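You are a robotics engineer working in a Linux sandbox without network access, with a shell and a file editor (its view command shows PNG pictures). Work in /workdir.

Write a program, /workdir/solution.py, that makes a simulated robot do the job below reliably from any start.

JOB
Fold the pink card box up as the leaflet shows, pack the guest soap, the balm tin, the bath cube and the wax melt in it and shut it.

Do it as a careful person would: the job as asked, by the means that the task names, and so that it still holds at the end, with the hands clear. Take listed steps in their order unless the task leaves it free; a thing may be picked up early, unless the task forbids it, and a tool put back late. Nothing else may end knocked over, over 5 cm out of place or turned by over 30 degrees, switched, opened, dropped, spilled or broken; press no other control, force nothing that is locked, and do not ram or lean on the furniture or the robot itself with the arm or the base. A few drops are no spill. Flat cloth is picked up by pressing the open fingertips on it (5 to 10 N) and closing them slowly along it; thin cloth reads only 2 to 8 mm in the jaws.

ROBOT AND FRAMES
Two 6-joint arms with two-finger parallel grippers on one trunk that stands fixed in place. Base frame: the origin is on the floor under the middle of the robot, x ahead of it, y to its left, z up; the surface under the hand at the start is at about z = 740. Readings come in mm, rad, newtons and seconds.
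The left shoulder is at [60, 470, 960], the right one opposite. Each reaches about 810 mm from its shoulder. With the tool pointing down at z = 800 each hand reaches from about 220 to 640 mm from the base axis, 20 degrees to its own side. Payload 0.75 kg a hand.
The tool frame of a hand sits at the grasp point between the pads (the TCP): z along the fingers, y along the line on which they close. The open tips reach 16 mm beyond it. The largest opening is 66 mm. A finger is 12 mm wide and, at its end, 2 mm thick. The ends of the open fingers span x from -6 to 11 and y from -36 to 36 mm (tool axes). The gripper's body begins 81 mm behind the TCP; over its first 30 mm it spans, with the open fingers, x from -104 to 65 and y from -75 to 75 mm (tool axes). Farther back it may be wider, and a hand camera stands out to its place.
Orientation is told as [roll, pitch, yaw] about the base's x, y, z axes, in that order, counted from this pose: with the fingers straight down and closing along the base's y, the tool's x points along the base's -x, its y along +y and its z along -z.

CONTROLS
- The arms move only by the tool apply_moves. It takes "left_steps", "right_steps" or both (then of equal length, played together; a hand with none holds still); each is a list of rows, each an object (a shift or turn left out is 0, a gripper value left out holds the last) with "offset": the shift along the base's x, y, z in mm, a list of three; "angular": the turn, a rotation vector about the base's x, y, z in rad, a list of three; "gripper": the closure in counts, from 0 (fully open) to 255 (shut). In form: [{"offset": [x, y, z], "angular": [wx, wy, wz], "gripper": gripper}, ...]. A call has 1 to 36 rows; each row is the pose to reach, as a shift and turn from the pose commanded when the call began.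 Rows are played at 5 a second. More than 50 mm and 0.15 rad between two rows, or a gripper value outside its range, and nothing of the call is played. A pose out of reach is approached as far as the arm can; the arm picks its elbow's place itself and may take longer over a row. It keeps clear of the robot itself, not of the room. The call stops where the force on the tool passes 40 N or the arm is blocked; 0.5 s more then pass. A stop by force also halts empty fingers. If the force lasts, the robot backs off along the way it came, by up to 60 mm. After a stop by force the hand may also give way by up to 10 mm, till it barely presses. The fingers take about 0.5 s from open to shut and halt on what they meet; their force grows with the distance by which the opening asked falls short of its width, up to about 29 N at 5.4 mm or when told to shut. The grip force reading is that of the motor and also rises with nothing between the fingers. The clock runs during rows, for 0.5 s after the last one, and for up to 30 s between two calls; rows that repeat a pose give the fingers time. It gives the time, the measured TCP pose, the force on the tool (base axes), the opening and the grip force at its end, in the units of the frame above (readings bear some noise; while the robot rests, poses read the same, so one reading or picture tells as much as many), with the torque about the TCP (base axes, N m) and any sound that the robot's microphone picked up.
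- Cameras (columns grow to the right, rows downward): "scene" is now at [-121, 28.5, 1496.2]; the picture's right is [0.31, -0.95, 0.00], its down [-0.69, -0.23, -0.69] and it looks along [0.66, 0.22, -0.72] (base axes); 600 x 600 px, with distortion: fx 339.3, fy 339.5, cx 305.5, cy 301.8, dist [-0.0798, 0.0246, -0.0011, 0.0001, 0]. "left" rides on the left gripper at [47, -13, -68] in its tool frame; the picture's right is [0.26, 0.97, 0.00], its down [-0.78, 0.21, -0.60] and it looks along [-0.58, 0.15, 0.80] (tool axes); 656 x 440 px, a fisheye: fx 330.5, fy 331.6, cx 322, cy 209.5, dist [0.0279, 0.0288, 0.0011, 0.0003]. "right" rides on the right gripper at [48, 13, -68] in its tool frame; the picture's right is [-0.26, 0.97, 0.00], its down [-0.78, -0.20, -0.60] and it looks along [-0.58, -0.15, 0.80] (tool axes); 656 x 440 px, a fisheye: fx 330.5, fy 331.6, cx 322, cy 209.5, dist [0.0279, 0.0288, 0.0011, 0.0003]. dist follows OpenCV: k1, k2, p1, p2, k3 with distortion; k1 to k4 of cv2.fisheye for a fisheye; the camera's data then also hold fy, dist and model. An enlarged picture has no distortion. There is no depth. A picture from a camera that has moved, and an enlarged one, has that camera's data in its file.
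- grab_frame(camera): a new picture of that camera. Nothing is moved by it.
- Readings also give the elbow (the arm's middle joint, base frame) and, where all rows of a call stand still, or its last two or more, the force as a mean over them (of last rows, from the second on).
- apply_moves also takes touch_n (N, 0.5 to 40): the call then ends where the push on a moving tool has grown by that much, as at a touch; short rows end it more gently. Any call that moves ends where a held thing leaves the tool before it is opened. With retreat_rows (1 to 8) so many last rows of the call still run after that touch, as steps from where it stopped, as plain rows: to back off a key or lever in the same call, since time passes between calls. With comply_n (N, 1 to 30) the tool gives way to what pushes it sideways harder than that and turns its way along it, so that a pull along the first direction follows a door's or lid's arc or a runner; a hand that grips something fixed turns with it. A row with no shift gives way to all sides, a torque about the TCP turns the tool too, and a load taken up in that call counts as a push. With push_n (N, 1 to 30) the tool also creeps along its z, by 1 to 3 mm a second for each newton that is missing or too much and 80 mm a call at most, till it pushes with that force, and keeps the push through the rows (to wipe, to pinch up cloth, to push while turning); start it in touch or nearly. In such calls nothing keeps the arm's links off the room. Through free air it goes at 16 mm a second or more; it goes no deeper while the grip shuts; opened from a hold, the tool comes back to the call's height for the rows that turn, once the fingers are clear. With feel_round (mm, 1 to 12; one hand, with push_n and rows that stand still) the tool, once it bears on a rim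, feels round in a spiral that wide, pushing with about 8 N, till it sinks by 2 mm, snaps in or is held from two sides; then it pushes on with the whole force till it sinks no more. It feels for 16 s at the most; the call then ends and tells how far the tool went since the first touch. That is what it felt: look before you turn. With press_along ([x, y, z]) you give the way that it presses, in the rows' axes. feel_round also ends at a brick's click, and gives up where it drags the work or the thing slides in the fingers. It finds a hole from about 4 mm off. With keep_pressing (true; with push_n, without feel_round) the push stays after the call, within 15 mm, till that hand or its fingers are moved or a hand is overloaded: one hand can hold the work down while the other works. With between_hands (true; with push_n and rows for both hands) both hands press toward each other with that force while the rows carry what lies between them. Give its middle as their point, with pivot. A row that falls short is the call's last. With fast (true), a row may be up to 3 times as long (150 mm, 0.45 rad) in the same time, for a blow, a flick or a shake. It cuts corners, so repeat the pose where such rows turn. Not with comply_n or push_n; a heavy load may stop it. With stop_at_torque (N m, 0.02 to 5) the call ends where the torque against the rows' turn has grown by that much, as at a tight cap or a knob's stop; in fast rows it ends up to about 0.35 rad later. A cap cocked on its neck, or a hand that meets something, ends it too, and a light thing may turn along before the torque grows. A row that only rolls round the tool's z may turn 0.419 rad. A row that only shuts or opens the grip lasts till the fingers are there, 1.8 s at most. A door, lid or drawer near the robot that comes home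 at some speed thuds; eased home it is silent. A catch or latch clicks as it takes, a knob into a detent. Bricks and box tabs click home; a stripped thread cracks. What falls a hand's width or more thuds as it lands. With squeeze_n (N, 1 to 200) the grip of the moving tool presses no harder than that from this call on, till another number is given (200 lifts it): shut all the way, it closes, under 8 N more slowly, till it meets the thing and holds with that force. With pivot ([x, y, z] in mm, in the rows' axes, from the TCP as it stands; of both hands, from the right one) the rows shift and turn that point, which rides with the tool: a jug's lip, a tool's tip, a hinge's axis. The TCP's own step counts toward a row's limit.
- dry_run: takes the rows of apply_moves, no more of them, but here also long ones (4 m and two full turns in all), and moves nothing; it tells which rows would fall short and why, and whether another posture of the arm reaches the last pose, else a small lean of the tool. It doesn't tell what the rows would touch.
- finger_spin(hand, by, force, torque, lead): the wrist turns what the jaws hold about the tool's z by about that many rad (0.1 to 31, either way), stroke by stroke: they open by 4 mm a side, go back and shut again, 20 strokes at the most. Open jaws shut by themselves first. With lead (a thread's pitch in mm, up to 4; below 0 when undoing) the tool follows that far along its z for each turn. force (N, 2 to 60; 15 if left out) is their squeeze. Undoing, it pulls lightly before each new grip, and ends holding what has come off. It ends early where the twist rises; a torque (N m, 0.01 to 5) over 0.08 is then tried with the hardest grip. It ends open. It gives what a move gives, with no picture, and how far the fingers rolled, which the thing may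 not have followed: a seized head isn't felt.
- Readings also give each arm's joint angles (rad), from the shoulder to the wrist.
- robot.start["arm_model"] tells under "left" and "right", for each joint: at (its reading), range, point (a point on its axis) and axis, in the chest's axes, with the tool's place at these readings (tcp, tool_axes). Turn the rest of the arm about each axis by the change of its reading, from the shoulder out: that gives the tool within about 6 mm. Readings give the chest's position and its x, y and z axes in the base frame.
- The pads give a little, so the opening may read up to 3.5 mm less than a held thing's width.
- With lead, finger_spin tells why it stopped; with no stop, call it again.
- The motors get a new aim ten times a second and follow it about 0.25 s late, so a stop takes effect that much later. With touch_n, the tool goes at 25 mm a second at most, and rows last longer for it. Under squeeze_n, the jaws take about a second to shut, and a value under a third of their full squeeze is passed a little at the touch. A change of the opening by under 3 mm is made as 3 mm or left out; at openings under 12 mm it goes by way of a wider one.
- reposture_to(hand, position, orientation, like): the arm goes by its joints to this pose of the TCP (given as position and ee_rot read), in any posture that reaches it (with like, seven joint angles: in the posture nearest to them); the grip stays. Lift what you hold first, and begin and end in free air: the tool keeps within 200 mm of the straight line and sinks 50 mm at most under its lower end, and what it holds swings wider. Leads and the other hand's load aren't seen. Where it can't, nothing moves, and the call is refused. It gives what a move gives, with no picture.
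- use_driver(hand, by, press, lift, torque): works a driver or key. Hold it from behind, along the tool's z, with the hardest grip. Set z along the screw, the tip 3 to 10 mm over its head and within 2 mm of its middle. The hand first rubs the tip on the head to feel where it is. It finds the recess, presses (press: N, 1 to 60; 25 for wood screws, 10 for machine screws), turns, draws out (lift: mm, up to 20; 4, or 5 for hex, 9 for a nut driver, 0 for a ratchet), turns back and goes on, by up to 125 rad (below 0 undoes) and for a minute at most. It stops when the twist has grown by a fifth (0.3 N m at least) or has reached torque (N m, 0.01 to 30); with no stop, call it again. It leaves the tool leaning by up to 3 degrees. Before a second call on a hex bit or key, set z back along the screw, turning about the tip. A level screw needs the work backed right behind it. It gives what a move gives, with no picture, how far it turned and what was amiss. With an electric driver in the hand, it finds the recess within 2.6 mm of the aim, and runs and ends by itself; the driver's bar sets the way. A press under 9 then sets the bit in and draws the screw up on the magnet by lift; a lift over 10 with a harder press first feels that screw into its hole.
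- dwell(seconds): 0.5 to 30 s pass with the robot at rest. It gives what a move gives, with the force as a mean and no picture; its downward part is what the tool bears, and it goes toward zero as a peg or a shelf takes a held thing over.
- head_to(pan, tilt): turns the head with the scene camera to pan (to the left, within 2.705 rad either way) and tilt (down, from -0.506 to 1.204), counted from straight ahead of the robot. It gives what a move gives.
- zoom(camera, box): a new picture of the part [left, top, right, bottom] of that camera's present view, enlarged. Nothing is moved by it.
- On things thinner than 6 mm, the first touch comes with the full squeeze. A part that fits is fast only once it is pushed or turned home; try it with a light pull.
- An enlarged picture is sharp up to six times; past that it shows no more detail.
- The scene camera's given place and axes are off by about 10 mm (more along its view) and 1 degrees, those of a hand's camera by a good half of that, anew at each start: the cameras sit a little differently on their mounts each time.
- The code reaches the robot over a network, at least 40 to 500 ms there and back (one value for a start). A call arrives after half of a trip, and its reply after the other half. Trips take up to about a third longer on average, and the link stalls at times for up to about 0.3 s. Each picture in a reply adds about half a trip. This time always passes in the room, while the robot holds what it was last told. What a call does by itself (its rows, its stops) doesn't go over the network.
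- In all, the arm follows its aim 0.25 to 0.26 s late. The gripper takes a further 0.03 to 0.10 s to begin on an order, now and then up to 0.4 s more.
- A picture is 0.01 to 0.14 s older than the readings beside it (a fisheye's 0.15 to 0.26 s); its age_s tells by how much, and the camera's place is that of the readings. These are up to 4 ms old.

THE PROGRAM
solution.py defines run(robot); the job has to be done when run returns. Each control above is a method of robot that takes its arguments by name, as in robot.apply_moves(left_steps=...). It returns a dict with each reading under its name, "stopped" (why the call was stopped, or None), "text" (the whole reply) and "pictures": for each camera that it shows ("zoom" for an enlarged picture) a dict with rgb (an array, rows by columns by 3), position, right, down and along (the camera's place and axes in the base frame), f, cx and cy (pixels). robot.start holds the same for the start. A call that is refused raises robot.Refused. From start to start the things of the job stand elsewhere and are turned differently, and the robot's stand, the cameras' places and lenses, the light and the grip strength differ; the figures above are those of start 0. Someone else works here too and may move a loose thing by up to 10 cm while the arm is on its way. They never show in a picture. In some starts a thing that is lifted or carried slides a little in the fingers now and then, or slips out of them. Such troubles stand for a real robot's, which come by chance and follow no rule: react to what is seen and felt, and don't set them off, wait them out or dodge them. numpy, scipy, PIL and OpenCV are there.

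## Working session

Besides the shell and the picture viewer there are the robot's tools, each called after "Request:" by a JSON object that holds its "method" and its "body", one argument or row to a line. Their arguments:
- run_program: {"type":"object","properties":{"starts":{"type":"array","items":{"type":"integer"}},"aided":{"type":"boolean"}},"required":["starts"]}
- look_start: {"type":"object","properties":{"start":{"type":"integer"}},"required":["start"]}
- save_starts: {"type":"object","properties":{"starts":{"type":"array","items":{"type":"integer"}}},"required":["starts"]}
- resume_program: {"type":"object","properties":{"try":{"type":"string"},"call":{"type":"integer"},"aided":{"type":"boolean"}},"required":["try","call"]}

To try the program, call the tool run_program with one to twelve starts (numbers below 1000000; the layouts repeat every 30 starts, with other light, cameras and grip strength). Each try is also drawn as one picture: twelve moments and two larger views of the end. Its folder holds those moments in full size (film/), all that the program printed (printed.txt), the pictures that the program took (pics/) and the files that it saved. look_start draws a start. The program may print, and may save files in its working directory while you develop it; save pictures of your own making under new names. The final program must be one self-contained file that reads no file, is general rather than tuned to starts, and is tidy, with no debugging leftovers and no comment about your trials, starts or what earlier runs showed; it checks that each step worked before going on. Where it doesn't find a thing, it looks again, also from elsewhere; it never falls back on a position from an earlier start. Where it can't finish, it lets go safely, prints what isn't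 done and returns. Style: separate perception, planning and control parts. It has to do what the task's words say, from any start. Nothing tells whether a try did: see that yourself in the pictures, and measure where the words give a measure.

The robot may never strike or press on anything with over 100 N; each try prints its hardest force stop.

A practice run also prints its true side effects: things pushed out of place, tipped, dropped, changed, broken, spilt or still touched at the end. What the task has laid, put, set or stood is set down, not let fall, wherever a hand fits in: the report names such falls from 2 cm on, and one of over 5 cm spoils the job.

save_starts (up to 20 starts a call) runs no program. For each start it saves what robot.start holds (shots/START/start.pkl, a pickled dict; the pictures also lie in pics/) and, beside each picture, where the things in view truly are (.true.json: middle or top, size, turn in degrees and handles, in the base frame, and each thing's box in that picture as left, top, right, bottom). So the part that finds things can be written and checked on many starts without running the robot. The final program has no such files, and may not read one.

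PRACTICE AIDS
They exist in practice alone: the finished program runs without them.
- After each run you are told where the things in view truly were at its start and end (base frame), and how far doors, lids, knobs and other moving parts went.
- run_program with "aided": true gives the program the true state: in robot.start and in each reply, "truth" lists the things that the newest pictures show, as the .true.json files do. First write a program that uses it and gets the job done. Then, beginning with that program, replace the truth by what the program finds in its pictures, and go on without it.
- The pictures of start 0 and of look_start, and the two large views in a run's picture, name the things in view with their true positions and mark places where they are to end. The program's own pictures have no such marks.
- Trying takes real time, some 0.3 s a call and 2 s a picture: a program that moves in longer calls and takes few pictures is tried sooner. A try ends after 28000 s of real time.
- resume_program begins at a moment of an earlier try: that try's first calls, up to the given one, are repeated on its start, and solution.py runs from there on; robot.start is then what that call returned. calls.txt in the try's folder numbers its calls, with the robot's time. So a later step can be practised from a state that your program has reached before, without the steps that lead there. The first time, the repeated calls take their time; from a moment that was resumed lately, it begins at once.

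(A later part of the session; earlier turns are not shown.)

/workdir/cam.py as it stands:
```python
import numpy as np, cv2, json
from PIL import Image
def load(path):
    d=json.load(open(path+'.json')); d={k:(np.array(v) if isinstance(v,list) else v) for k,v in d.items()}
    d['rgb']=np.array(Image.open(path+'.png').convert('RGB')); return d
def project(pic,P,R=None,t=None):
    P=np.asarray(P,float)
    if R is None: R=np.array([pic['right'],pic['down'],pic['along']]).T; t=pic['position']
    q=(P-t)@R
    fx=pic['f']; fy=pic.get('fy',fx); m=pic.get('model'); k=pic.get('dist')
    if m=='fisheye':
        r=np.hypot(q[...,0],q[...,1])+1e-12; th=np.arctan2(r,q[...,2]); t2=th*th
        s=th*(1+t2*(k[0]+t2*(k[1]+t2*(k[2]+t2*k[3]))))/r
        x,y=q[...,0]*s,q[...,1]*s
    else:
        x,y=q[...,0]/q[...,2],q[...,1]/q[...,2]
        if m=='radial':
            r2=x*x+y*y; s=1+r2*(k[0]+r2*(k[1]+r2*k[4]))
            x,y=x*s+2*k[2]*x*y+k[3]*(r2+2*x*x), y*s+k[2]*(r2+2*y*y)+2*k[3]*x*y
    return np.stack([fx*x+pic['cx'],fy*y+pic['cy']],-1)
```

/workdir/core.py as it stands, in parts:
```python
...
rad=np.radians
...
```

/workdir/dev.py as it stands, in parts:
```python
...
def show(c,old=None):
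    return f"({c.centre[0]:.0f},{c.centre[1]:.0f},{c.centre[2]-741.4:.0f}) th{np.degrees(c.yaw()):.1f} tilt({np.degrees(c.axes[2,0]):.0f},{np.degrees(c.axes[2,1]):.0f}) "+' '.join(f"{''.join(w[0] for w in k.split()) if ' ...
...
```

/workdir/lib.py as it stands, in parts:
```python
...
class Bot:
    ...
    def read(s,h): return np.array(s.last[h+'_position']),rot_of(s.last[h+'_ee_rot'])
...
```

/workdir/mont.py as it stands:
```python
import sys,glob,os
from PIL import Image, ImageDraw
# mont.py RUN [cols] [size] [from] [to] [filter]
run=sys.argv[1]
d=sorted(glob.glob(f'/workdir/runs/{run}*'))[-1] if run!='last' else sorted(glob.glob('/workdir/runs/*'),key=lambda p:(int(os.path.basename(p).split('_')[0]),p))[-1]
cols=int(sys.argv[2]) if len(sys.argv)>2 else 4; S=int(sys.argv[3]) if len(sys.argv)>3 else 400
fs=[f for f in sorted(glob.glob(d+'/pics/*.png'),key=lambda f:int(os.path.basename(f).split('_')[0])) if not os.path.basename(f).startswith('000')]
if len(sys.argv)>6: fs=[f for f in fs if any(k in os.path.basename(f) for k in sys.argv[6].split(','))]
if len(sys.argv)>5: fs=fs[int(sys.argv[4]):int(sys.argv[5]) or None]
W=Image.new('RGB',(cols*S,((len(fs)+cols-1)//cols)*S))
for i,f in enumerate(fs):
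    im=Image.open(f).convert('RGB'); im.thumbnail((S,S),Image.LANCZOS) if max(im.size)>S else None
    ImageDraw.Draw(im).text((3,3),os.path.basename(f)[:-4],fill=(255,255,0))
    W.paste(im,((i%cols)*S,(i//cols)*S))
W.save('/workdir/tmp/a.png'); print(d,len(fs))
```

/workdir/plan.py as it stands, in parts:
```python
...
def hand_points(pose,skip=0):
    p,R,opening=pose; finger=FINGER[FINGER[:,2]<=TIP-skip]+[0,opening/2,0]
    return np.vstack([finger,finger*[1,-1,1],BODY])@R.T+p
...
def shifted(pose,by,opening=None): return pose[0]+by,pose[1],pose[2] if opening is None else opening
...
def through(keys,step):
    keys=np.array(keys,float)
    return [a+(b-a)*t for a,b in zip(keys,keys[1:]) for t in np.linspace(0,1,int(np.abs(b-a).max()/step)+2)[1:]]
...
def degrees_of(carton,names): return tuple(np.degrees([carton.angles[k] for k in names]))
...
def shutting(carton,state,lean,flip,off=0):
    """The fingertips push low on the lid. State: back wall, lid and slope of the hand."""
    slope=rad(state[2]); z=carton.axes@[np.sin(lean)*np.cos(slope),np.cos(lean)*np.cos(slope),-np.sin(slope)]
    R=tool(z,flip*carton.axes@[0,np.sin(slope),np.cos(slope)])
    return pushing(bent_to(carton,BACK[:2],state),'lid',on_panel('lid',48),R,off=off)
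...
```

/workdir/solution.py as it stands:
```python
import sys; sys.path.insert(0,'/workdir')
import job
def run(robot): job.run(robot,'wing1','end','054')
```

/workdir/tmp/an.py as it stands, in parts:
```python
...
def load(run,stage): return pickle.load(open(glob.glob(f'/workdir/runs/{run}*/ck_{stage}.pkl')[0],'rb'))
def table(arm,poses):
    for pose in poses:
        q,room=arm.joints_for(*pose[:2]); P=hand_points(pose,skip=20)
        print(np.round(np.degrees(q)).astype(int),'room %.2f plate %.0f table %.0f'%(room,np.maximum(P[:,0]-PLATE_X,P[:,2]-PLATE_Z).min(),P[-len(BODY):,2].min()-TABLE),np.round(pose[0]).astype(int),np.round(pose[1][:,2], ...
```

```bash
cd /workdir; cat job.py; cat dev.py; cat sel.sh l.sh; cat tmp/an.py
```

```text
from dev import *
PARK={'left':(np.array([330,330,930.]),leaning(rad(15),np.pi/2,0)),'right':(np.array([330,-450,930.]),leaning(rad(15),-np.pi/2,0))}
OTHER={'left':'right','right':'left'}
class Job:
    def __init__(s,robot):
        s.robot=robot; s.motion=Motion(robot); s.arms=s.motion.arms; s.plan=Planner(s.arms); s.eyes=TruthEyes(robot)
        s.carton=from_truth(robot.start.get('truth',[]),flat_carton(493,-20,rad(9)))
    def look(s,**expected):
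        s.carton=s.eyes.look(s.robot,s.carton.changed(**expected)); return s.carton
    def tip(s,hand,finger=0):
        p,R=s.arms[hand].true_pose(); return p+R@[PAD_MIDDLE,finger*s.arms[hand].width/2,TIP]
    def lag(s,hand): log('    lag',hand[0],s.carton.axes.T@(s.arms[hand].true_pose()[0]-s.motion.goal(hand)[0]),'w',s.arms[hand].width)
    def travel(s,**goals):
        """Through free air, over the top of the carton, to these poses."""
        lifts={h:s.plan.route(h,s.motion.goal(h),g,s.carton,hand_points(goals.get(OTHER[h]) or s.motion.goal(OTHER[h]))) for h,g in goals.items()}
        low={h:[shifted(s.motion.goal(h),lifts[h][0]*UP)] for h in goals if lifts[h][0]}
        if low: s.motion.move(**low,step=45)
        s.motion.go(**{h:shifted(g,lifts[h][1]*UP) for h,g in goals.items()})
        low={h:[g] for h,g in goals.items() if lifts[h][1]}
        if low: s.motion.move(**low)
    def park(s,*hands): s.travel(**{h:(*PARK[h],s.arms[h].opening) for h in hands})
    def hold(s,hand,pose,force):
        s.travel(**{hand:shifted(pose,25*UP)})
        s.motion.move(**{hand:[pose]},step=12)
        s.motion.move(**{hand:[pose]},force={hand:-force*UP})
    def drag(s,goal):
        for _ in range(3):
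            c=s.carton
            if np.linalg.norm(c.centre-goal.centre)<12 and abs(wrap(c.yaw()-goal.yaw()))<rad(3): return
            spots={'left':(60,160,HALF_CARD),'right':(0,-305,HALF_CARD)}
            poses={h:s.plan.press(h,[c.at('base',spot)],also=lambda pose:[carried(pose,c,goal)]) for h,spot in spots.items()}
            s.travel(**{h:shifted(p,25*UP) for h,p in poses.items()})
            s.motion.move(**{h:[p] for h,p in poses.items()},step=12)
            s.motion.move(**{h:[p] for h,p in poses.items()},force={h:-4*UP for h in HANDS})
            ends={h:carried(p,c,goal) for h,p in poses.items()}
            s.motion.move(**{h:[p] for h,p in ends.items()},step=10,force={h:-4*UP+2.5*unit(ends[h][0]-poses[h][0]) for h in HANDS})
            for h in HANDS: s.lag(h)
            s.motion.move(**{h:[shifted(p,40*UP)] for h,p in ends.items()})
            s.carton=goal; s.park(*HANDS); s.look()
    def raise_lid(s):
        c=s.carton
        s.hold('left',s.plan.press('left',[c.at('base',[x,-60,HALF_CARD]) for x in (0,-30)]),20)
        for attempt in range(5):
            c=s.carton; inward=c.axes[:,1]; rest=c.angles['lid']
            if rest>rad(20): break
            height=c.at('flap',[0,-327.6,-HALF_CARD])[2]-TABLE; flat=height<4
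            tilt,depth=(rad(5),0) if flat else (rad(30),min(12,height-1))
            R=tool(c.axes@[0,np.sin(tilt),-np.cos(tilt)],inward)
            def edge(t):
                bent=c.changed(angles={'back wall':rad(15)*np.tanh((t-rest)/rad(16)),'lid':t})
                return fingertip_at(bent.at('flap',[0,-327.6,-HALF_CARD])+depth*R[:,2],R,OPEN,-1)
            path=[edge(t) for t in rest+(rad(60)-rest)*np.linspace(0,1,11)**1.4]; out=-(9+depth)*inward
            push,down=(12*inward,-4*UP) if flat else (2*inward,0*UP)
            s.travel(right=shifted(path[0],20*UP+out))
            s.motion.move(right=[shifted(path[0],out)],step=8,force={'right':down})
            s.motion.move(right=[path[0]],step=4,force={'right':push+down})
            s.motion.move(right=path[1:],step=45,force={'right':push},hold=2); s.look()
            s.motion.move(right=path[-2:4:-1],step=25,force={'right':push})
            s.motion.move(right=[shifted(path[5],-25*inward)]); s.look()
        s.park(*HANDS); s.look()
    def level(s,c=None):
        c=c or s.carton; return c.changed(centre=[*c.centre[:2],TABLE+HALF_CARD],axes=yaw_turn(c.yaw()))
    def seesaw(s,left=0):
        """The right hand presses the raised lid down, which lifts the rest."""
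        c=s.carton; spot=[0,-255,HALF_CARD]; flat=c.changed(angles={'lid':left})
        pose=s.plan.press('right',[flat.at('lid',spot)]); first=touching(c.at('lid',spot),pose[1])
        s.travel(right=shifted(first,15*UP)); s.motion.move(right=[first,pose],step=8,hold=1); s.lag('right')
        return lambda t:between(pose,shifted(first,10*UP),t)+(0,)
    def take(s,hand,name,alongs,starts,last,lower,also=lambda f:[],depth=32):
        c=s.carton; level=s.level(); other=OTHER[hand]
        def make(*o):
            f=Fork(name,*o,depth); return f.arc(level,last,f.start,25)+f.approach(c,level)+also(f)
        options=[(al,rad(st),rad(lean),flip) for al in alongs for st in starts for lean in range(-35,36,7) for flip in (1,-1)]
        option=s.plan.best(hand,options,make,[hand_points(s.motion.goal(other))],lambda al,st,lean,flip:8*abs(lean)+20*st)
        f=Fork(name,*option,depth); f.last=last
        path=f.approach(c,level); end=f.pose(level,f.start)
        s.travel(**{hand:path[0]}); s.motion.move(**{hand:path[1:3]},step=12); s.lag(hand)
        T=np.linspace(0,1,9)[1:]
        s.motion.move(**{hand:[between(path[2],end,t)+(OPEN*(1-t),) for t in T],other:[lower(t) for t in T]},hold=1); s.lag(hand); s.look()
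        for _ in range(3):
            if s.arms[hand].width<5: break
            s.motion.move(**{hand:[shifted(end,0,s.arms[hand].width+3),end]},hold=1); s.lag(hand)
        return f
    def fold(s,hand,f):
        level=s.level(); rest=0.6*(f.last-rad(15))
        s.motion.move(**{hand:f.arc(level,f.start,f.last)},step=15,hold=1); s.lag(hand); s.look()
        s.motion.move(**{hand:f.arc(level,f.last,rest)},step=20); s.look(angles=f.bent(level,rest).angles); f.rest=rest
    def let_go(s,hand):
        pose=s.motion.goal(hand); opened=shifted(pose,0,s.arms[hand].width+20)
        s.motion.move(**{hand:[opened,opened,shifted(opened,-45*pose[1][:,2])]},step=20)
    def far_side(s):
        lower=s.seesaw(); s.look(); level=s.level()
        s.fork=s.take('left','far side',(60,),(45,52,58),rad(108),lower,also=lambda f:[f.pose(level.tilted(rad(22)),rad(56))])
        s.park('right'); s.fold('left',s.fork)
    def near_side(s):
        level=s.level(); f=s.fork; lifted=lambda t:f.pose(level.tilted(rad(22)*t),f.rest)
        s.motion.move(left=[lifted(t) for t in (.33,.66,1)],step=20,hold=1); s.look()
        g=s.take('right','near side',(25,45),(45,52,58),rad(108),lambda t:lifted(1-t))
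        s.let_go('left'); s.park('left'); s.fold('right',g); s.fork=g
    def carry(s,hand,goal):
        pose=s.motion.goal(hand); c=s.level(); T=np.linspace(0,1,5)[1:]
        stops=[c.changed(centre=c.centre+t*(goal.centre-c.centre),axes=yaw_turn(c.yaw()+t*wrap(goal.yaw()-c.yaw()))) for t in T]
        s.motion.move(**{hand:[carried(pose,c,stop) for stop in stops]},step=20,hold=1); s.carton=stops[-1]
    def obstacles(s,*but): return panel_points(s.carton,[k for k in PANELS if k not in but and k!='base'],10)
    def ear(s,hand,name,last):
        c=s.carton; avoid=[hand_points(s.motion.goal(OTHER[hand]))]
        away=unit((c.crease(name)[0]-s.arms[hand].chain.shoulder)*[1,1,0])
        make=lambda lean,off,flip:ear_stroke(c,name,last,np.tan(lean)*yaw_turn(off)@away-UP,flip)
        option=s.plan.best(hand,[(rad(lean),rad(off),flip) for lean in (0,10,20,30) for off in (-40,0,40) for flip in (1,-1)],lambda *o:make(*o)[::2],avoid,lambda lean,off,flip:15*lean+abs(off))
        path=make(*option)
        s.travel(**{hand:shifted(path[0],-42*path[0][1][:,2],36)}); s.motion.move(**{hand:[shifted(path[0],0,36),path[0]]},step=15,hold=2); s.lag(hand)
        s.motion.move(**{hand:path[1:]+path[-1:]+path[-2:-7:-1]},step=15); s.let_go(hand); s.look(angles={name:0.55*last})
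    def front_ears(s):
        s.let_go('right'); c=s.look()
        s.hold('right',s.plan.press('right',[c.at('base',[0,-55,HALF_CARD])],avoid=[s.obstacles(),c.at('base',box_points((-150,150),(0,100),(100,200)))]),18); s.look()
        for name in ('near side','far side'): s.press_over(name,rad(157))
    def press_over(s,name,last):
        c=s.carton; avoid=[hand_points(s.motion.goal('right'))]
        option=s.plan.best('left',[(rad(lean),rad(roll)) for lean in (0,10,20,30) for roll in (0,90,180,270)],lambda *o:side_stroke(c,name,last,*o)[0][::2],avoid,lambda lean,roll:10*abs(lean-rad(10)))
        path,loads=side_stroke(c,name,last,*option); s.travel(left=path[0])
        s.motion.move(left=path[1:],force={'left':loads},step=12)
        def watch(F): log('    F',c.axes.T@F); s.lag('left'); s.look()
        s.motion.follow('left',path[-1:],loads[-1:],28,watch=watch)
        back=path[-2:len(path)//3:-1]; s.motion.move(left=back+[shifted(back[-1],45*UP)],step=20); s.look(angles={name:rad(88),**{k:rad(-32) for k in PANELS if PANELS[k][0]==name}})
    def front_ears2(s):
        for name in ('near front ear','far front ear'): s.ear('left',name,rad(148))
        s.park('left')
    def front_bend(s):
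        lower=s.seesaw(); s.look(); level=s.level(); keys=[(16,18,18),(10,14,82),(62,8,28),(32,4,38)]
        f=s.take('left','inner wall',(0,),(52,),rad(100),lower,also=lambda f:[f.pose(front_at(level,k)) for k in keys[1:3]]); c=s.level()
        s.hold('right',s.plan.press('right',[c.at('base',[0,-45,HALF_CARD])],avoid=[s.obstacles(),c.at('base',box_points((-100,100),(-10,100),(110,300)))]),25); c=s.level(s.look())
        for i in range(3):
            s.motion.move(left=[f.pose(front_at(c,k)) for k in through(keys[i:i+2],12)],step=15,hold=1); s.lag('left'); s.look()
        s.let_go('left'); s.look()
    def front_roll(s):
        c=s.carton
        option=s.plan.best('left',[(0,rad(lean),flip) for lean in (-20,-10,0,10,20) for flip in (1,-1)],lambda *o:(lambda p:[shifted(p[0],70*UP)]+p[::2])(front_stroke(c,*o)[0]),[hand_points(s.motion.goal('right'))],lambda along,lean,flip:20*abs(lean))
        path,loads=front_stroke(c,*option); s.travel(left=path[0])
        def watch(F): log('    F',c.axes.T@F); s.lag('left'); s.look()
        s.motion.move(left=path[1:-4],force={'left':loads[:-4]},step=12)
        s.motion.move(left=path[-4:-2],force={'left':loads[-4:-2]},step=6,hold=1)
        s.motion.move(left=path[-2:],force={'left':loads[-2:],'right':-10*UP},right=[s.motion.goal('right')],step=6,hold=2); s.lag('left')
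        for _ in range(4):
            s.motion.move(left=[shifted(path[-1],0,s.arms['left'].width+3),shifted(path[-1],0,0)],force={'left':loads[-1]},hold=2); s.lag('left')
            if s.arms['left'].width<10.5: break
        s.pinch=shifted(path[-1],1.5*c.axes[:,1],0); s.carton=front_at(c,(90,80,100)); s.fine()
    def fine(s):
        s.look(); log('     fine',np.round(degrees_of(s.carton,FRONT),1),'w',s.arms['left'].width,'grip',s.motion.reply.get('left_finger_force'))
    def clicked(s): return 'click' in s.motion.reply['text']
    def lock(s):
        for push in (22,26,26):
            s.motion.move(left=[s.pinch],force={'left':-8*UP},hold=1,squeeze_n=9)
            s.motion.move(left=[shifted(s.pinch,-3*UP)],force={'left':-push*UP},hold=3); done=s.clicked(); s.lag('left')
            if done: break
            s.fine(); s.motion.move(left=[shifted(s.pinch,0,s.arms['left'].width+3),s.pinch],hold=2,squeeze_n=200)
        pose=shifted(s.pinch,0,40)
        s.motion.move(left=[pose,pose,shifted(pose,60*UP)],squeeze_n=200); s.fine()
        if s.carton.angles['wall top']<rad(76): raise SystemError('not locked')
    def station(s):
        c=s.carton; goal=flat_carton(410,0,rad(-22))
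        make=lambda lean,flip:pinching(c,'front wall',[0,81.5+22,3.5],c.axes@[np.tan(lean),0,-1],flip)
        pose=make(*s.plan.best('left',[(rad(lean),flip) for lean in (0,-15,15) for flip in (1,-1)],lambda *o:[make(*o),carried(make(*o),c,goal)],cost=lambda lean,flip:10*abs(lean)))
        s.park('right'); s.travel(left=shifted(pose,45*UP,40)); s.motion.move(left=[shifted(pose,0,40),pose],step=15,hold=2); s.lag('left')
        s.carry('left',goal); s.motion.move(left=[s.motion.goal('left')],force={'left':-10*UP}); s.look()
    def back_ears(s):
        for name in ('near back ear','far back ear'): s.ear('right',name,rad(162))
        s.let_go('left'); s.park('right')
    def pull_back(s):
        c=s.carton
        s.hold('left',s.plan.press('left',[c.at('base',[0,y,HALF_CARD]) for y in (-45,-35)],avoid=[s.obstacles(),panel_points(bent_to(c,BACK,(75,17,0)),['lid'],12)]),20)
        s.raise_back()
    def raise_back(s):
        c=s.carton; options=[(slack,rad(lean),flip) for slack in (0,15,30) for lean in (-30,-15,0,15,30) for flip in (1,-1)]
        path,loads=lid_stroke(c,*s.plan.best('right',options,lambda *o:lid_stroke(c,*o)[0][::2],[hand_points(s.motion.goal('left'))],lambda slack,lean,flip:10*abs(lean)+.2*abs(slack-degrees_of(c,BACK)[2])))
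        ready,closed=path[:2]; slope=-c.frame('flap')[0][:,1]
        s.travel(right=shifted(ready,45*slope)); s.motion.move(right=[ready],step=15)
        s.motion.move(right=[between(ready,closed,t)+(OPEN*(1-t),) for t in np.linspace(0,1,7)[1:]],hold=1); s.lag('right'); s.regrip('right')
        n=len(loads)-12
        s.motion.move(right=path[2:2+n],force={'right':loads[:n]},step=25); s.lag('right'); s.look()
        s.motion.move(right=path[2+n:-4],force={'right':loads[n:-4]},step=25); s.lag('right'); s.look()
        s.motion.move(right=path[-4:],step=25); s.let_go('right'); s.look(angles=bent_to(c,BACK,(30,27,56)).angles)
    def regrip(s,hand):
        pose=s.motion.goal(hand)
        for _ in range(3):
            if s.arms[hand].width<5: break
            s.motion.move(**{hand:[shifted(pose,0,s.arms[hand].width+3),pose]},hold=1); s.lag(hand)
    def wing(s,name,whole):
        c=s.carton; avoid=[hand_points(s.motion.goal('left'))]; leans=(25,35) if sum(degrees_of(c,BACK[:2]))>30 else (60,80,100)
        make=lambda *o:(lambda path:[shifted(path[0],0,44)]+path[1::2])(wing_stroke(c,name,*o,whole)[0])
        path,loads=wing_stroke(c,name,*s.plan.best('right',[(lean,flip) for lean in leans for flip in (1,-1)],make,avoid,lambda lean,flip:-.1*lean),whole); first=path[0]
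        s.travel(right=shifted(first,-45*first[1][:,2],44)); s.motion.move(right=[shifted(first,0,44)],step=15); s.motion.move(right=[first],hold=2); s.regrip('right'); s.lag('right')
        s.motion.move(right=path[1:-6],force={'right':loads[:-6]},step=15); s.lag('right'); s.look()
        s.motion.move(right=path[-6:],force={'right':loads[-6:]},step=20); s.let_go('right')
        s.look(angles={name:rad(90),'back wall':rad(7),'lid':0} if whole else {name:rad(60)})
    def pack(s):
        s.park(*HANDS); c=s.look()
        truth=s.robot.grab_frame(camera='scene').get('truth') or pickle.load(open('/workdir/tmp/treats0.pkl','rb'))
        for name,(size,place) in TREATS.items():
            t=[t for t in truth if t['name']==name][0]; foot=np.array([*t['centre'][:2],746.]); goal=c.at('base',[*place,HALF_CARD]); opening=min(OPEN,size[1]+24)
            yaw=rad(t['yaw']); want=c.yaw()+np.pi/2; period=np.pi if size[0]>size[1] else np.pi/2
            yaw=want+(yaw-want+period/2)%period-period/2
            make=lambda lean,flip:[gripping(foot,yaw,size[2],lean,flip,opening),gripping(goal,want,size[2],lean,flip,size[1]+10)]
            pick,put=make(*s.plan.best('left',[(rad(lean),flip) for lean in (0,10,20,28) for flip in (1,-1)],lambda *o:[p for pose in make(*o) for p in (pose,shifted(pose,70*UP))],cost=lambda lean,flip:25*lean))
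            s.travel(left=shifted(pick,40*UP)); s.motion.move(left=[pick],step=14)
            s.motion.move(left=[shifted(pick,0,0)],hold=4,squeeze_n=14); s.lag('left')
            s.motion.move(left=[shifted(pick,70*UP,0),shifted(put,72*UP,0)],step=35); s.lag('left')
            s.motion.move(left=[shifted(put,12*UP,0)],step=25); s.motion.move(left=[shifted(put,-UP,0)],step=5); s.lag('left')
            s.motion.move(left=[put,put,put,shifted(put,70*UP)],squeeze_n=200)
        s.look()
    def shut(s):
        c=s.carton; b,l,f=degrees_of(c,BACK)
        make=lambda lean,flip:pinching(c,'front wall',[0,81.5+12,3.5],c.axes@[np.tan(lean),0,-1],flip)
        grip=make(*s.plan.best('left',[(rad(lean),flip) for lean in (0,-15,15) for flip in (1,-1)],lambda *o:[make(*o)],cost=lambda lean,flip:10*abs(lean)))
        keys=[(b,l,18,0,0),(b+20,l+6,22,3,1),(75,38,32,5,-1),(89,45,45,6,-6),(89,66,62,5,-9),(87,70,64,9,-9),(86,81,66,9,-9)]
        option=s.plan.best('right',[(rad(lean),flip) for lean in (-40,-25,-10,10,25,40) for flip in (1,-1)],lambda *o:[shutting(c,keys[0],*o,40)]+[shutting(c,k,*o) for k in through(keys,10)],[hand_points(grip)],lambda lean,flip:10*abs(lean))
        def push(first,last):
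            states=through(keys[first:last+1],6); return [shutting(c,k,*option) for k in states],[c.axes@[0,*k[3:]] for k in states]
        s.travel(left=shifted(grip,50*UP,40),right=shutting(c,keys[0],*option,40))
        s.motion.move(left=[shifted(grip,0,40),grip],right=[shutting(c,keys[0],*option,6)],step=15,hold=2); s.motion.move(left=[grip],force={'left':-8*UP}); s.lag('left')
        path,loads=push(0,2); s.motion.move(right=path,force={'right':loads},step=12); s.lag('right'); s.look()
        path,loads=push(2,3); s.motion.move(right=path,force={'right':loads},step=8,hold=1); s.lag('right'); s.look()
        away=shifted(grip,50*UP,40); s.motion.move(left=[shifted(grip,0,40)]*2+[away,shifted(away,90*c.axes[:,1]+15*UP)],step=25); s.look()
        path,loads=push(3,4); s.motion.move(right=path,force={'right':loads},step=6,hold=1); s.lag('right'); now=degrees_of(s.look(angles=bent_to(c,BACK,(89,66,f)).angles),BACK)
        states=[now,(87,69,80),(86,71,100),(86,76,100),(86,81,99)]
        tuck=s.plan.best('left',[(rad(lean),flip) for lean in (-20,0,20) for flip in (1,-1)],lambda *o:[tucking(c,k,*o) for k in states],[hand_points(s.motion.goal('right'))],lambda lean,flip:10*abs(lean))
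        s.travel(left=tucking(c,now,*tuck,off=25)); s.motion.move(left=[tucking(c,now,*tuck)],step=10); s.look()
        for state,key,load in zip(states[1:],[keys[4],keys[5],(86,76,65,9,-9),keys[6]],(7,13,13,13)):
            s.motion.move(left=[tucking(c,state,*tuck)],right=[shutting(c,key,*option)],force={'left':-load*c.axes[:,1],'right':c.axes@[0,*key[3:]]},step=5,hold=1); s.lag('left'); s.lag('right'); s.look()
        pose=s.motion.goal('left'); s.motion.move(left=[shifted(pose,20*c.axes[:,1]+8*UP),shifted(pose,25*c.axes[:,1]+55*UP)],step=15); s.look()
        done=bent_to(c,BACK,(88,92,88)); top=touching(done.at('lid',[0,-132.6-132,-HALF_CARD]),pose[1])
        s.motion.move(left=[shifted(top,45*UP)]); s.motion.move(left=[top],force={'left':-14*UP},right=[shutting(c,(90,90,66),*option)],step=7,hold=2); s.lag('left'); s.look()
        s.motion.move(right=[shifted(s.motion.goal('right'),50*UP)],step=15); s.look()
        s.motion.move(left=[shifted(top,60*UP)],step=15); s.look()
        s.park(*HANDS); s.look()
    def stages(s):
        return [('drag',lambda:(s.park(*HANDS),s.look(),s.drag(flat_carton(390,-30,rad(30))))),('lid',s.raise_lid),('far',s.far_side),('near',s.near_side),('ears',s.front_ears),('ears2',s.front_ears2),('bend',s.front_bend),('roll',s.front_roll),('lock',s.lock),('station',s.station),('backears',s.back_ears),('pull',s.pull_back),('wing1',lambda:(s.raise_back(),s.wing('far wing',False))),('wing2',lambda:s.wing('near wing',True)),('wing3',lambda:s.wing('far wing',True)),('pull2',s.raise_back),('pack',s.pack),('shut',s.shut)]
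def run(robot,first=None,last=None,src=None):
    robot=Counted(robot)
    if src:
        job=pickle.load(open(src if src[0]=='/' else glob.glob(f'/workdir/runs/{src}*/ck_{first}.pkl')[0],'rb')); robot.n=job.n; job.robot=job.motion.robot=robot
    else:
        job=Job(robot)
        for h,x in pickle.load(open('/workdir/tmp/cal_0.pkl','rb')).items(): job.arms[h].calib=x
    on=first is None
    for name,f in job.stages()+[('end',None)]:
        on=on or name==first
        if not on: continue
        job.n=robot.n; job.robot=job.motion.robot=job.motion.reply=None; pickle.dump(job,open(f'ck_{name}.pkl','wb')); job.robot=job.motion.robot=robot
        log('==',name,'at call',robot.n)
        if name==last or f is None: break
        f()
# dev only: call counting, checkpoints, truth-based eyes
import pickle,os,glob
from plan import *
from cam import project
NAMES={'right side':'near side','left side':'far side','right front ear':'near front ear','left front ear':'far front ear','right back ear':'near back ear','left back ear':'far back ear','right lid wing':'near wing','left lid wing':'far wing','lid flap':'flap'}
PIVOT={'near wing':(-92.1,-209.3),'far wing':(92.1,-209.3)}
class Counted:
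    def __init__(s,robot,n=0): s.robot=robot; s.n=n; s.start=robot.start; s.Refused=robot.Refused
    def __getattr__(s,k):
        f=getattr(s.robot,k)
        def g(**kw): s.n+=1; return f(**kw)
        return g
def from_truth(truth,old):
    ang=dict(old.angles); P=[];Q=[]
    T={NAMES.get(t['name'][14:],t['name'][14:]):t for t in truth if t['name'].startswith('pink card box')}
    for k,t in T.items():
        if 'now' in t: ang[k]=rad(t['now'])
    c=Carton([0,0,0],np.eye(3),ang)
    for k,t in T.items():
        if k=='': P.append([0,0,0]); Q.append(t['centre'])
        elif 'pivot' in t and (PANELS[k][0]=='base' or PANELS[k][0] in T): P.append(c.at(PANELS[k][0],[*PIVOT.get(k,PANELS[k][1]),0])); Q.append(t['pivot'])
    if len(P)<4: return old.changed(angles=ang)
    P=np.array(P,float);Q=np.array(Q,float); U,_,V=np.linalg.svd((Q-Q.mean(0)).T@(P-P.mean(0))); R=U@np.diag([1,1,np.linalg.det(U@V)])@V
    t=Q.mean(0)-R@P.mean(0)
    if t[2]<741.9 and R[2,2]>.9999: t[2]=741.4; R=yaw_turn(Carton(t,R).yaw())
    return Carton(t,R,ang)
def show(c,old=None):
    return f"({c.centre[0]:.0f},{c.centre[1]:.0f},{c.centre[2]-741.4:.0f}) th{np.degrees(c.yaw()):.1f} tilt({np.degrees(c.axes[2,0]):.0f},{np.degrees(c.axes[2,1]):.0f}) "+' '.join(f"{''.join(w[0] for w in k.split()) if ' ' in k else k}={np.degrees(v):.0f}" for k,v in c.angles.items() if (abs(v)>.015 if old is None else abs(v-old.angles[k])>.012))
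class TruthEyes:
    def __init__(s,robot): s.scene={k:v for k,v in robot.start['pictures']['scene'].items() if k!='rgb'}
    def look(s,robot,old):
        u,v=project(s.scene,old.at('base',[0,-60,20])); r=robot.zoom(camera='scene',box=[int(u-125),int(v-125),int(u+125),int(v+125)])
        if 'truth' not in r: return old
        s.truth=r['truth']; c=from_truth(r['truth'],old); log('   ',robot.n,show(c,getattr(s,'last',None))); s.last=c; return c
# sel.sh [SRC FIRST [LAST]] : write solution.py, dry-run it
cd /workdir
python3 - "$@" <<'P'
import sys
a=[x if x!='-' else None for x in sys.argv[1:]]+[None]*3
open('solution.py','w').write(f"import sys; sys.path.insert(0,'/workdir')\nimport job\ndef run(robot): job.run(robot,{a[1]!r},{a[2]!r},{a[0]!r})\n")
P
python3 fake.py "$@"
d=$(ls -d /workdir/runs/* | sort -t/ -k4 -n | tail -1); echo $d
cat $d/log.txt | tr '\n' '~' | sed 's/~    lag/ lag/g; s/\(w [0-9.]*\)~    \([0-9]\)/\1 \2/g' | tr '~' '\n' | sed 's/ tilt(-*0,-*0)//; s/  */ /g; s/\[ /[/g; s/ \]/]/g'
import sys; sys.path.insert(0,'/workdir')
import pickle,job
from job import *
def load(run,stage): return pickle.load(open(glob.glob(f'/workdir/runs/{run}*/ck_{stage}.pkl')[0],'rb'))
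def table(arm,poses):
    for pose in poses:
        q,room=arm.joints_for(*pose[:2]); P=hand_points(pose,skip=20)
        print(np.round(np.degrees(q)).astype(int),'room %.2f plate %.0f table %.0f'%(room,np.maximum(P[:,0]-PLATE_X,P[:,2]-PLATE_Z).min(),P[-len(BODY):,2].min()-TABLE),np.round(pose[0]).astype(int),np.round(pose[1][:,2],1))
```

```bash
cd /workdir; cat fake.py; ls tmp | head -80; cat > tmp/d1.py <<'E'
import sys; sys.path.insert(0,'/workdir/tmp')
from an import *
s=pickle.load(open('/workdir/tmp/ck_shut.pkl','rb'))
c=s.carton; print(show(c)); b,l,f=degrees_of(c,BACK)
keys=[(b,l,18,0,0),(b+20,l+6,22,3,1),(75,38,32,5,-1),(89,45,45,6,-6),(89,66,62,5,-9),(87,70,64,9,-9),(86,81,66,9,-9)]
for lean in (-40,-10,25):
  for flip in (1,-1):
    print(lean,flip); table(s.arms['right'],[shutting(c,k,rad(lean),flip) for k in keys[:5]])
E
python3 tmp/d1.py
```

```text
# offline dry run of solution.py with a perfectly tracking arm (checks reach and typos)
import sys,pickle,os,runpy,copy; sys.path.insert(0,'/workdir')
from core import *
from scipy.spatial.transform import Rotation as Rot
class Fake:
    class Refused(Exception): pass
    def __init__(s,n,box=None):
        s.start=pickle.load(open(f'/workdir/shots/{n}/start.pkl','rb')); s.r=dict(s.start); s.r['text']=''; s.r['stopped']=None
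        s.a={h:Arm(h,s.start) for h in HANDS}; s.cmd={h:s.a[h].sent for h in HANDS}; s.box=box
    def apply_moves(s,**k):
        for h in HANDS:
            if h+'_steps' not in k: continue
            p0,R0=s.cmd[h]; a=s.a[h]
            for row in k[h+'_steps']:
                p,R=p0+row['offset'],turn(row['angular'])@R0; a.q=a.chain.inverse(p,R)[0]
            s.cmd[h]=(p,R); a.q=a.q+SAG*a.chain.gravity(a.q); q=np.zeros(7); q[JOINTS]=a.q; p,R=a.chain.forward(a.q)[:2]
            s.r[h+'_joint angles']=q; s.r[h+'_position']=p; s.r[h+'_ee_rot']=Rot.from_matrix(R@DOWNWARD.T).as_euler('xyz')
        return dict(s.r)
    def zoom(s,**k):
        r=dict(s.r); r['pictures']=dict(r['pictures'],zoom=r['pictures']['scene'])
        if s.box: r['truth']=[{'name':'pink card box','centre':[s.box[0],s.box[1],741],'yaw':s.box[2]-180,'tilt':0}]
        return r
    grab_frame=zoom
    def dwell(s,**k): return dict(s.r)
if __name__=='__main__':
    os.chdir('/workdir/tmp'); import job
    a=[x if x!='-' else None for x in sys.argv[1:]]+[None]*3; f=Fake(0); o=job.pickle.load
    if a[0]:
        src=job.glob.glob(f'/workdir/runs/{a[0]}*/ck_{a[1]}.pkl')[0]; j=o(open(src,'rb')); f.cmd={h:j.arms[h].sent for h in HANDS}
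        for h in HANDS: f.apply_moves(**{h+'_steps':[{'offset':np.zeros(3),'angular':np.zeros(3)}]})
    try: job.run(f,a[1],a[2],a[0])
    finally: os.system("grep -E '!!|plan|==' log.txt; echo fake done")
a.png
an.py
b.png
cal_0.pkl
cal_3.pkl
ck_backears.pkl
ck_bend.pkl
ck_drag.pkl
ck_ears.pkl
ck_ears2.pkl
ck_end.pkl
ck_far.pkl
ck_flap.pkl
ck_lid.pkl
ck_lock.pkl
ck_near.pkl
ck_pack.pkl
ck_pull.pkl
ck_pull2.pkl
ck_push.pkl
ck_roll.pkl
ck_shut.pkl
ck_station.pkl
ck_wing1.pkl
ck_wing2.pkl
ck_wing3.pkl
fit_008_start0.pkl
fit_008_start3.pkl
fitk.py
grip.pkl
log.txt
ov0.png
ov1.png
ov2.png
q1.py
q2.py
q3.py
q4.py
rec.pkl
s2.py
sil.py
top.py
treats0.pkl
w1.py
(410,-4,0) th-20.8 tilt(0,0) fw=90 wt=81 iw=98 bw=30 lid=27 flap=56 fs=89 ffe=90 fbe=84 fw=90 ns=90 nfe=90 nbe=84 nw=90
-40 1
[ 18  43 110  83  74 -50] room 0.47 plate 141 table 16 [ 361 -165  808] [-0.3  0.9 -0.3]
[ 22  39 107  81  70 -39] room 0.54 plate 151 table 48 [ 372 -136  833] [-0.3  0.9 -0.4]
[ 29  37  98  74  61 -18] room 0.58 plate 164 table 78 [388 -93 845] [-0.3  0.8 -0.5]
[35 37 90 58 54  8] room 0.57 plate 170 table 100 [397 -64 841] [-0.2  0.7 -0.7]
[41 39 81 34 53 39] room 0.54 plate 168 table 122 [400 -50 830] [-0.2  0.4 -0.9]
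-40 -1
[ 18  43 111  83  74 129] room 0.48 plate 97 table 18 [ 358 -165  810] [-0.3  0.9 -0.3]
[ 23  38 107  82  69 141] room 0.55 plate 106 table 49 [ 369 -136  834] [-0.3  0.9 -0.4]
[ 29  36  99  74  60 162] room 0.22 plate 118 table 79 [384 -92 846] [-0.3  0.8 -0.5]
[  35   37   91   58   54 -172] room 0.04 plate 121 table 101 [394 -63 842] [-0.2  0.7 -0.7]
[  42   39   82   34   52 -141] room 0.55 plate 115 table 120 [396 -49 830] [-0.2  0.4 -0.9]
-10 1
[ 24  36 133 123  65 -77] room 0.59 plate 96 table 20 [ 354 -165  810] [ 0.2  0.9 -0.3]
[ 29  30 129 122  55 -67] room 0.69 plate 107 table 50 [ 365 -135  834] [ 0.2  0.9 -0.4]
[ 35  27 119 112  38 -47] room 0.51 plate 124 table 78 [382 -91 844] [ 0.2  0.8 -0.5]
[ 41  28 107  79  26  -8] room 0.30 plate 137 table 98 [392 -63 840] [ 0.1  0.7 -0.7]
[45 33 93 30 33 45] room 0.42 plate 146 table 119 [396 -49 829] [ 0.1  0.5 -0.9]
-10 -1
[ 24  36 133 123  66 103] room 0.59 plate 28 table 20 [ 350 -164  810] [ 0.2  0.9 -0.3]
[ 29  30 129 123  55 113] room 0.70 plate 40 table 50 [ 362 -134  834] [ 0.2  0.9 -0.4]
[ 36  27 120 113  38 133] room 0.51 plate 60 table 79 [378 -90 845] [ 0.2  0.8 -0.5]
[ 41  28 108  80  26 171] room 0.06 plate 76 table 99 [388 -62 840] [ 0.1  0.7 -0.7]
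[  46   32   94   30   32 -135] room 0.42 plate 86 table 120 [393 -48 829] [ 0.1  0.5 -0.9]
25 1
[  49   35  144 -174   70  -97] room -0.00 plate 0 table 19 [ 345 -162  810] [ 0.7  0.7 -0.3]
[  51   27  139 -170   54 -101] room 0.05 plate 30 table 49 [ 357 -132  834] [ 0.7  0.6 -0.4]
[  53   23  127 -162   28 -112] room 0.20 plate 63 table 79 [374 -89 845] [ 0.6  0.6 -0.5]
[  54   25  113 -113    7 -166] room -0.03 plate 94 table 99 [385 -61 841] [ 0.5  0.5 -0.7]
[53 30 97 -8 24 85] room 0.28 plate 121 table 120 [392 -48 829] [ 0.3  0.3 -0.9]
25 -1
[  50   35  144 -173   70   83] room 0.01 plate -22 table 18 [ 342 -159  809] [ 0.7  0.7 -0.3]
[  52   27  139 -169   54   79] room 0.07 plate -0 table 48 [ 354 -130  833] [ 0.7  0.6 -0.4]
[  54   23  127 -161   29   67] room 0.21 plate 24 table 78 [370 -87 845] [ 0.6  0.6 -0.5]
[  54   25  114 -112    7   14] room -0.02 plate 41 table 98 [382 -59 840] [ 0.5  0.5 -0.7]
[ 53  30  97  -9  24 -94] room 0.27 plate 61 table 120 [389 -46 829] [ 0.3  0.3 -0.9]
```

```bash
cd /workdir; python3 - <<'E'
s=open('job.py').read()
s=s.replace("""lambda *o:[shutting(c,keys[0],*o,40)]+[shutting(c,k,*o) for k in through(keys,10)],[hand_points(grip)],lambda lean,flip:10*abs(lean))""","""lambda *o:[shutting(c,keys[0],*o,6)]+[shutting(c,k,*o) for k in through(keys,10)],[],lambda lean,flip:10*abs(lean))
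        first=shutting(c,keys[0],*option,6)""")
s=s.replace("right=shutting(c,keys[0],*option,40))","right=shifted(first,-40*first[1][:,2]))").replace("right=[shutting(c,keys[0],*option,6)],step=15","right=[first],step=15")
open('job.py','w').write(s)
E
sh sel.sh 054 wing1 end
```

```text
== wing1 at call 237
  plan right [0.0, 0.0, 1.0] margin 30
  !! room right 0.08 [ 51.5  42.7  47.9 -10.  120.9  69.6]
  plan right [35, 1] margin 30
== wing2 at call 262
  plan right [25, -1] margin 21
== wing3 at call 276
  plan right [100, 1] margin 30
== pull2 at call 288
  plan right [0.0, 0.0, 1.0] margin 25
  !! room right 0.08 [ 51.5  42.7  47.9 -10.  120.9  69.6]
== pack at call 302
  plan left [0.17, 1.0] margin 30
  plan left [0.49, -1.0] margin 10
  !! room left 0.09 [45.1 64.8 41.2 29.5 65.1 99.8]
  !! room left 0.08 [45.1 65.2 41.2 29.6 64.7 99.7]
  !! room left 0.07 [45.1 65.7 41.1 29.7 64.4 99.4]
  !! room left 0.06 [45.1 66.2 40.9 29.8 64.1 99.2]
  !! room left 0.07 [45.1 66.  41.  29.7 64.1 99.3]
  !! room left 0.07 [45.1 66.  41.  29.7 64.1 99.3]
  !! room left 0.07 [45.1 66.  41.  29.7 64.1 99.3]
  plan left [0.49, -1.0] margin 22
  plan left [0.0, 1.0] margin 30
== shut at call 340
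  plan left [0.0, 1.0] margin 30
  plan right [-0.17, 1.0] margin 30
  plan left [0.0, 1.0] margin 30
== end at call 378
fake done
```

Request:
{"method": "resume_program", "body": {
  "try": "054_start0",
  "call": 237,
  "aided": true
}}

```text
start 0: the program crashed; ended at 609 s after 86 calls; force stops 0; side effects: none; picture: runs/056_start0/film.png
truly, at the start (base frame, mm): pink card box middle [493.0, -20.0, 741.0], turned -171.0 degrees; guest soap middle [393.0, 302.0, 757.0], turned -89.0 degrees; pink card box inside top [493.0, -22.0, 743.0], turned -171.0 degrees; balm tin middle [460.0, 276.0, 755.0], turned -93.0 degrees; bath cube middle [528.0, 303.0, 758.0], turned -100.0 degrees; wax melt middle [594.0, 279.0, 755.0], turned -87.0 degrees; pink card box right side middle [372.0, -40.0, 741.0], turned to 0.0 degrees (shut 90.0, open 0.0); pink card box right front ear middle [355.0, 67.0, 741.0], turned to -0.0 degrees (shut 90.0, open 0.0); pink card box right back ear middle [390.0, -145.0, 741.0], turned to 0.0 degrees (shut 90.0, open 0.0); pink card box front wall middle [476.0, 86.0, 741.0], turned to -0.0 degrees (shut 90.0, open 0.0); pink card box back wall middle [510.0, -126.0, 741.0], turned to -0.0 degrees (shut 90.0, open 0.0); pink card box wall top middle [471.0, 114.0, 741.0], turned to -0.0 degrees (shut 90.0, open 0.0); treat tray middle [492.0, 281.0, 745.0], turned -93.0 degrees; pink card box inner wall middle [467.0, 142.0, 741.0], turned to -0.0 degrees (shut 90.0, open 0.0); pink card box right lid wing middle [417.0, -248.0, 741.0], turned to 0.0 degrees (shut 90.0, open 0.0); pink card box lid middle [527.0, -227.0, 741.0], turned to 0.0 degrees (shut 90.0, open 0.0)
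truly, at the end (base frame, mm): pink card box middle [408.0, -3.0, 741.0], turned 160.0 degrees; guest soap middle [362.0, -20.0, 754.0], turned -110.0 degrees; pink card box inside top [407.0, -4.0, 743.0], turned 160.0 degrees; balm tin middle [377.0, 35.0, 752.0], turned -110.0 degrees; bath cube middle [528.0, 303.0, 758.0], turned -100.0 degrees; wax melt middle [427.0, -48.0, 752.0], turned -111.0 degrees; pink card box wall top middle [435.0, 71.0, 793.0], turned to 80.8 degrees (shut 90.0, open 0.0); pink card box right side middle [317.0, 31.0, 767.0], turned to 88.7 degrees (shut 90.0, open 0.0); pink card box right front ear middle [371.0, 94.0, 768.0], turned to 89.6 degrees (shut 90.0, open 0.0); pink card box inner wall middle [433.0, 68.0, 768.0], turned to 98.3 degrees (shut 90.0, open 0.0); pink card box front wall middle [436.0, 74.0, 767.0], turned to 89.5 degrees (shut 90.0, open 0.0); pink card box right back ear middle [315.0, -56.0, 768.0], turned to 82.9 degrees (shut 90.0, open 0.0); pink card box left front ear middle [498.0, 48.0, 768.0], turned to 89.6 degrees (shut 90.0, open 0.0); pink card box left side middle [499.0, -36.0, 767.0], turned to 88.7 degrees (shut 90.0, open 0.0); pink card box back wall middle [372.0, -101.0, 752.0], turned to 25.0 degrees (shut 90.0, open 0.0); pink card box left back ear middle [445.0, -103.0, 768.0], turned to 82.3 degrees (shut 90.0, open 0.0)
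truly, parts that move: pink card box right side turns from 90 (shut) to 0 (open) degrees: 0 at the start, 0 to 89.6 on the way, 88.7 at the end; pink card box right front ear turns from 90 (shut) to 0 (open) degrees: -0 at the start, -0 to 89.6 on the way, 89.6 at the end; pink card box right back ear turns from 90 (shut) to 0 (open) degrees: 0 at the start, 0 to 85.2 on the way, 82.9 at the end; pink card box front wall turns from 90 (shut) to 0 (open) degrees: -0 at the start, -0 to 89.5 on the way, 89.5 at the end; pink card box back wall turns from 90 (shut) to 0 (open) degrees: -0 at the start, -0 to 42.9 on the way, 25 at the end; pink card box wall top turns from 90 (shut) to 0 (open) degrees: -0 at the start, -0 to 80.8 on the way, 80.8 at the end; pink card box inner wall turns from 90 (shut) to 0 (open) degrees: -0 at the start, -0 to 98.3 on the way, 98.3 at the end; pink card box right lid wing turns from 90 (shut) to 0 (open) degrees: 0 at the start, -0.4 to 163.2 on the way, 85.5 at the end
Traceback (most recent call last):
  File "solution.py", line 3, in run
    def run(robot): job.run(robot,'wing1','end','054')
                    ~~~~~~~^^^^^^^^^^^^^^^^^^^^^^^^^^^
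  File "/workdir/job.py", line 252, in run
    f()
    ~^^
  File "/workdir/job.py", line 215, in shut
    option=s.plan.best('right',[(rad(lean),flip) for lean in (-40,-25,-10,10,25,40) for flip in (1,-1)],lambda *o:[shutting(c,keys[0],*o,6)]+[shutting(c,k,*o) for k in through(keys,10)],[],lambda lean,flip:10*abs(lean))
  File "/workdir/plan.py", line 62, in best
    if top+cost(*chosen)<-3: raise Unreachable(hand)
                             ^^^^^^^^^^^^^^^^^^^^^^^
core.Unreachable: right
```

```bash
cd /workdir; sh l.sh; python3 mont.py last 5 300
```

```text
/workdir/runs/056_start0
== wing1 at call 237
 plan right [0.0, 0.0, 1.0] margin 30 lag r [-1.3 1. 0.6] w 2.0 lag r [-0.8 2.1 0.6] w 2.0 242 (410,-4,0) th-20.7 lid=62 flap=10 fbe=83 nbe=83 lag r [-1. 2.1 -1.] w 2.0 244 (410,-4,0) th-20.6 tilt(0,0) bw=21 lid=17 flap=102
 !! room right 0.08 [51.5 42.7 47.9 -10. 120.9 69.6]
 247 (410,-4,0) th-20.6 bw=30 lid=27 flap=52
 plan right [35, 1] margin 30 lag r [-0.2 0.9 0.] w 2.0 lag r [-0.6 0.7 -1.3] w 2.0 253 (410,-4,0) th-20.5 bw=28 lid=29 fw=94
 256 (410,-4,0) th-20.4 bw=30 fw=54
== wing2 at call 256
 plan right [25, -1] margin 23 lag r [0.5 1.1 -2.8] w 2.0 lag r [-5.9 -3.1 -6.] w 31.2 264 (411,-4,0) th-19.9 bw=0 lid=-0 flap=46 nw=163
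 267 (411,-4,0) th-19.9 bw=3 lid=6 nw=86
== wing3 at call 267
 plan right [100, 1] margin 30
 !! room right 0.1 [22.4 59.6 39.1 12.6 119.7 -45.3] lag r [-2.3 0.4 -1.9] w 2.0 lag r [-2.1 -6. -7.6] w 30.8 273 (410,-4,0) th-19.9 bw=0 lid=-0 fw=172
 276 (410,-4,0) th-19.9 bw=3 lid=6 fw=91
== pull2 at call 276
 plan right [0.0, 0.0, 1.0] margin 30 lag r [-1.6 6. 2.1] w 2.0 lag r [-1. 1.2 -0.1] w 2.0 282 (410,-5,0) th-20.1 bw=39 lid=51 flap=14 fbe=85 nbe=85 lag r [-1.9 2.3 1.9] w 2.0 284 (410,-5,0) th-20.1 tilt(0,0) bw=20 lid=23 flap=100 fbe=82 nbe=83
 !! room right 0.08 [51.4 42.8 47.6 -10.6 120.8 68.5]
 287 (410,-5,0) th-20.1 bw=25 lid=27 flap=50
== pack at call 287
 290 (408,-3,0) th-19.9 lid=14
 plan left [0.0, -1.0] margin 27 lag l [-0.9 0.2 -1.1] w 39.2 lag l [-0.3 -1.8 0.6] w 39.2 lag l [-0.3 -1.7 0.9] w 39.2
 plan left [0.49, -1.0] margin 13 lag l [0.9 2.9 0.9] w 35.2 lag l [-1. -3.4 2.9] w 35.2
 !! room left 0.1 [45.1 64.4 43.7 29.9 62.8 99.6]
 !! room left 0.09 [45.1 64.8 43.6 30. 62.4 99.4] lag l [-1.5 -2.9 2.1] w 35.2
 !! room left 0.09 [45.1 64.7 43.7 30. 62.5 99.4]
 !! room left 0.09 [45.1 64.7 43.7 30. 62.5 99.4]
 !! room left 0.09 [45.1 64.7 43.7 30. 62.5 99.4]
 plan left [0.49, -1.0] margin 25 lag l [4.4 2.5 19.6] w 0.0 lag l [-2. -5.3 1.9] w 0.0 lag l [-4.2 -4.2 1.1] w 0.0
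 plan left [0.0, 1.0] margin 30 lag l [-0.6 -0.2 -0.2] w 40.8 lag l [-1.5 -3. 0.3] w 40.8 lag l [-0.3 -3. 1.7] w 40.8 323 (408,-3,0) th-19.9 
== shut at call 323
 plan left [0.0, 1.0] margin 30
 plan right [0.17, 1.0] margin -7
/workdir/runs/056_start0 16
```

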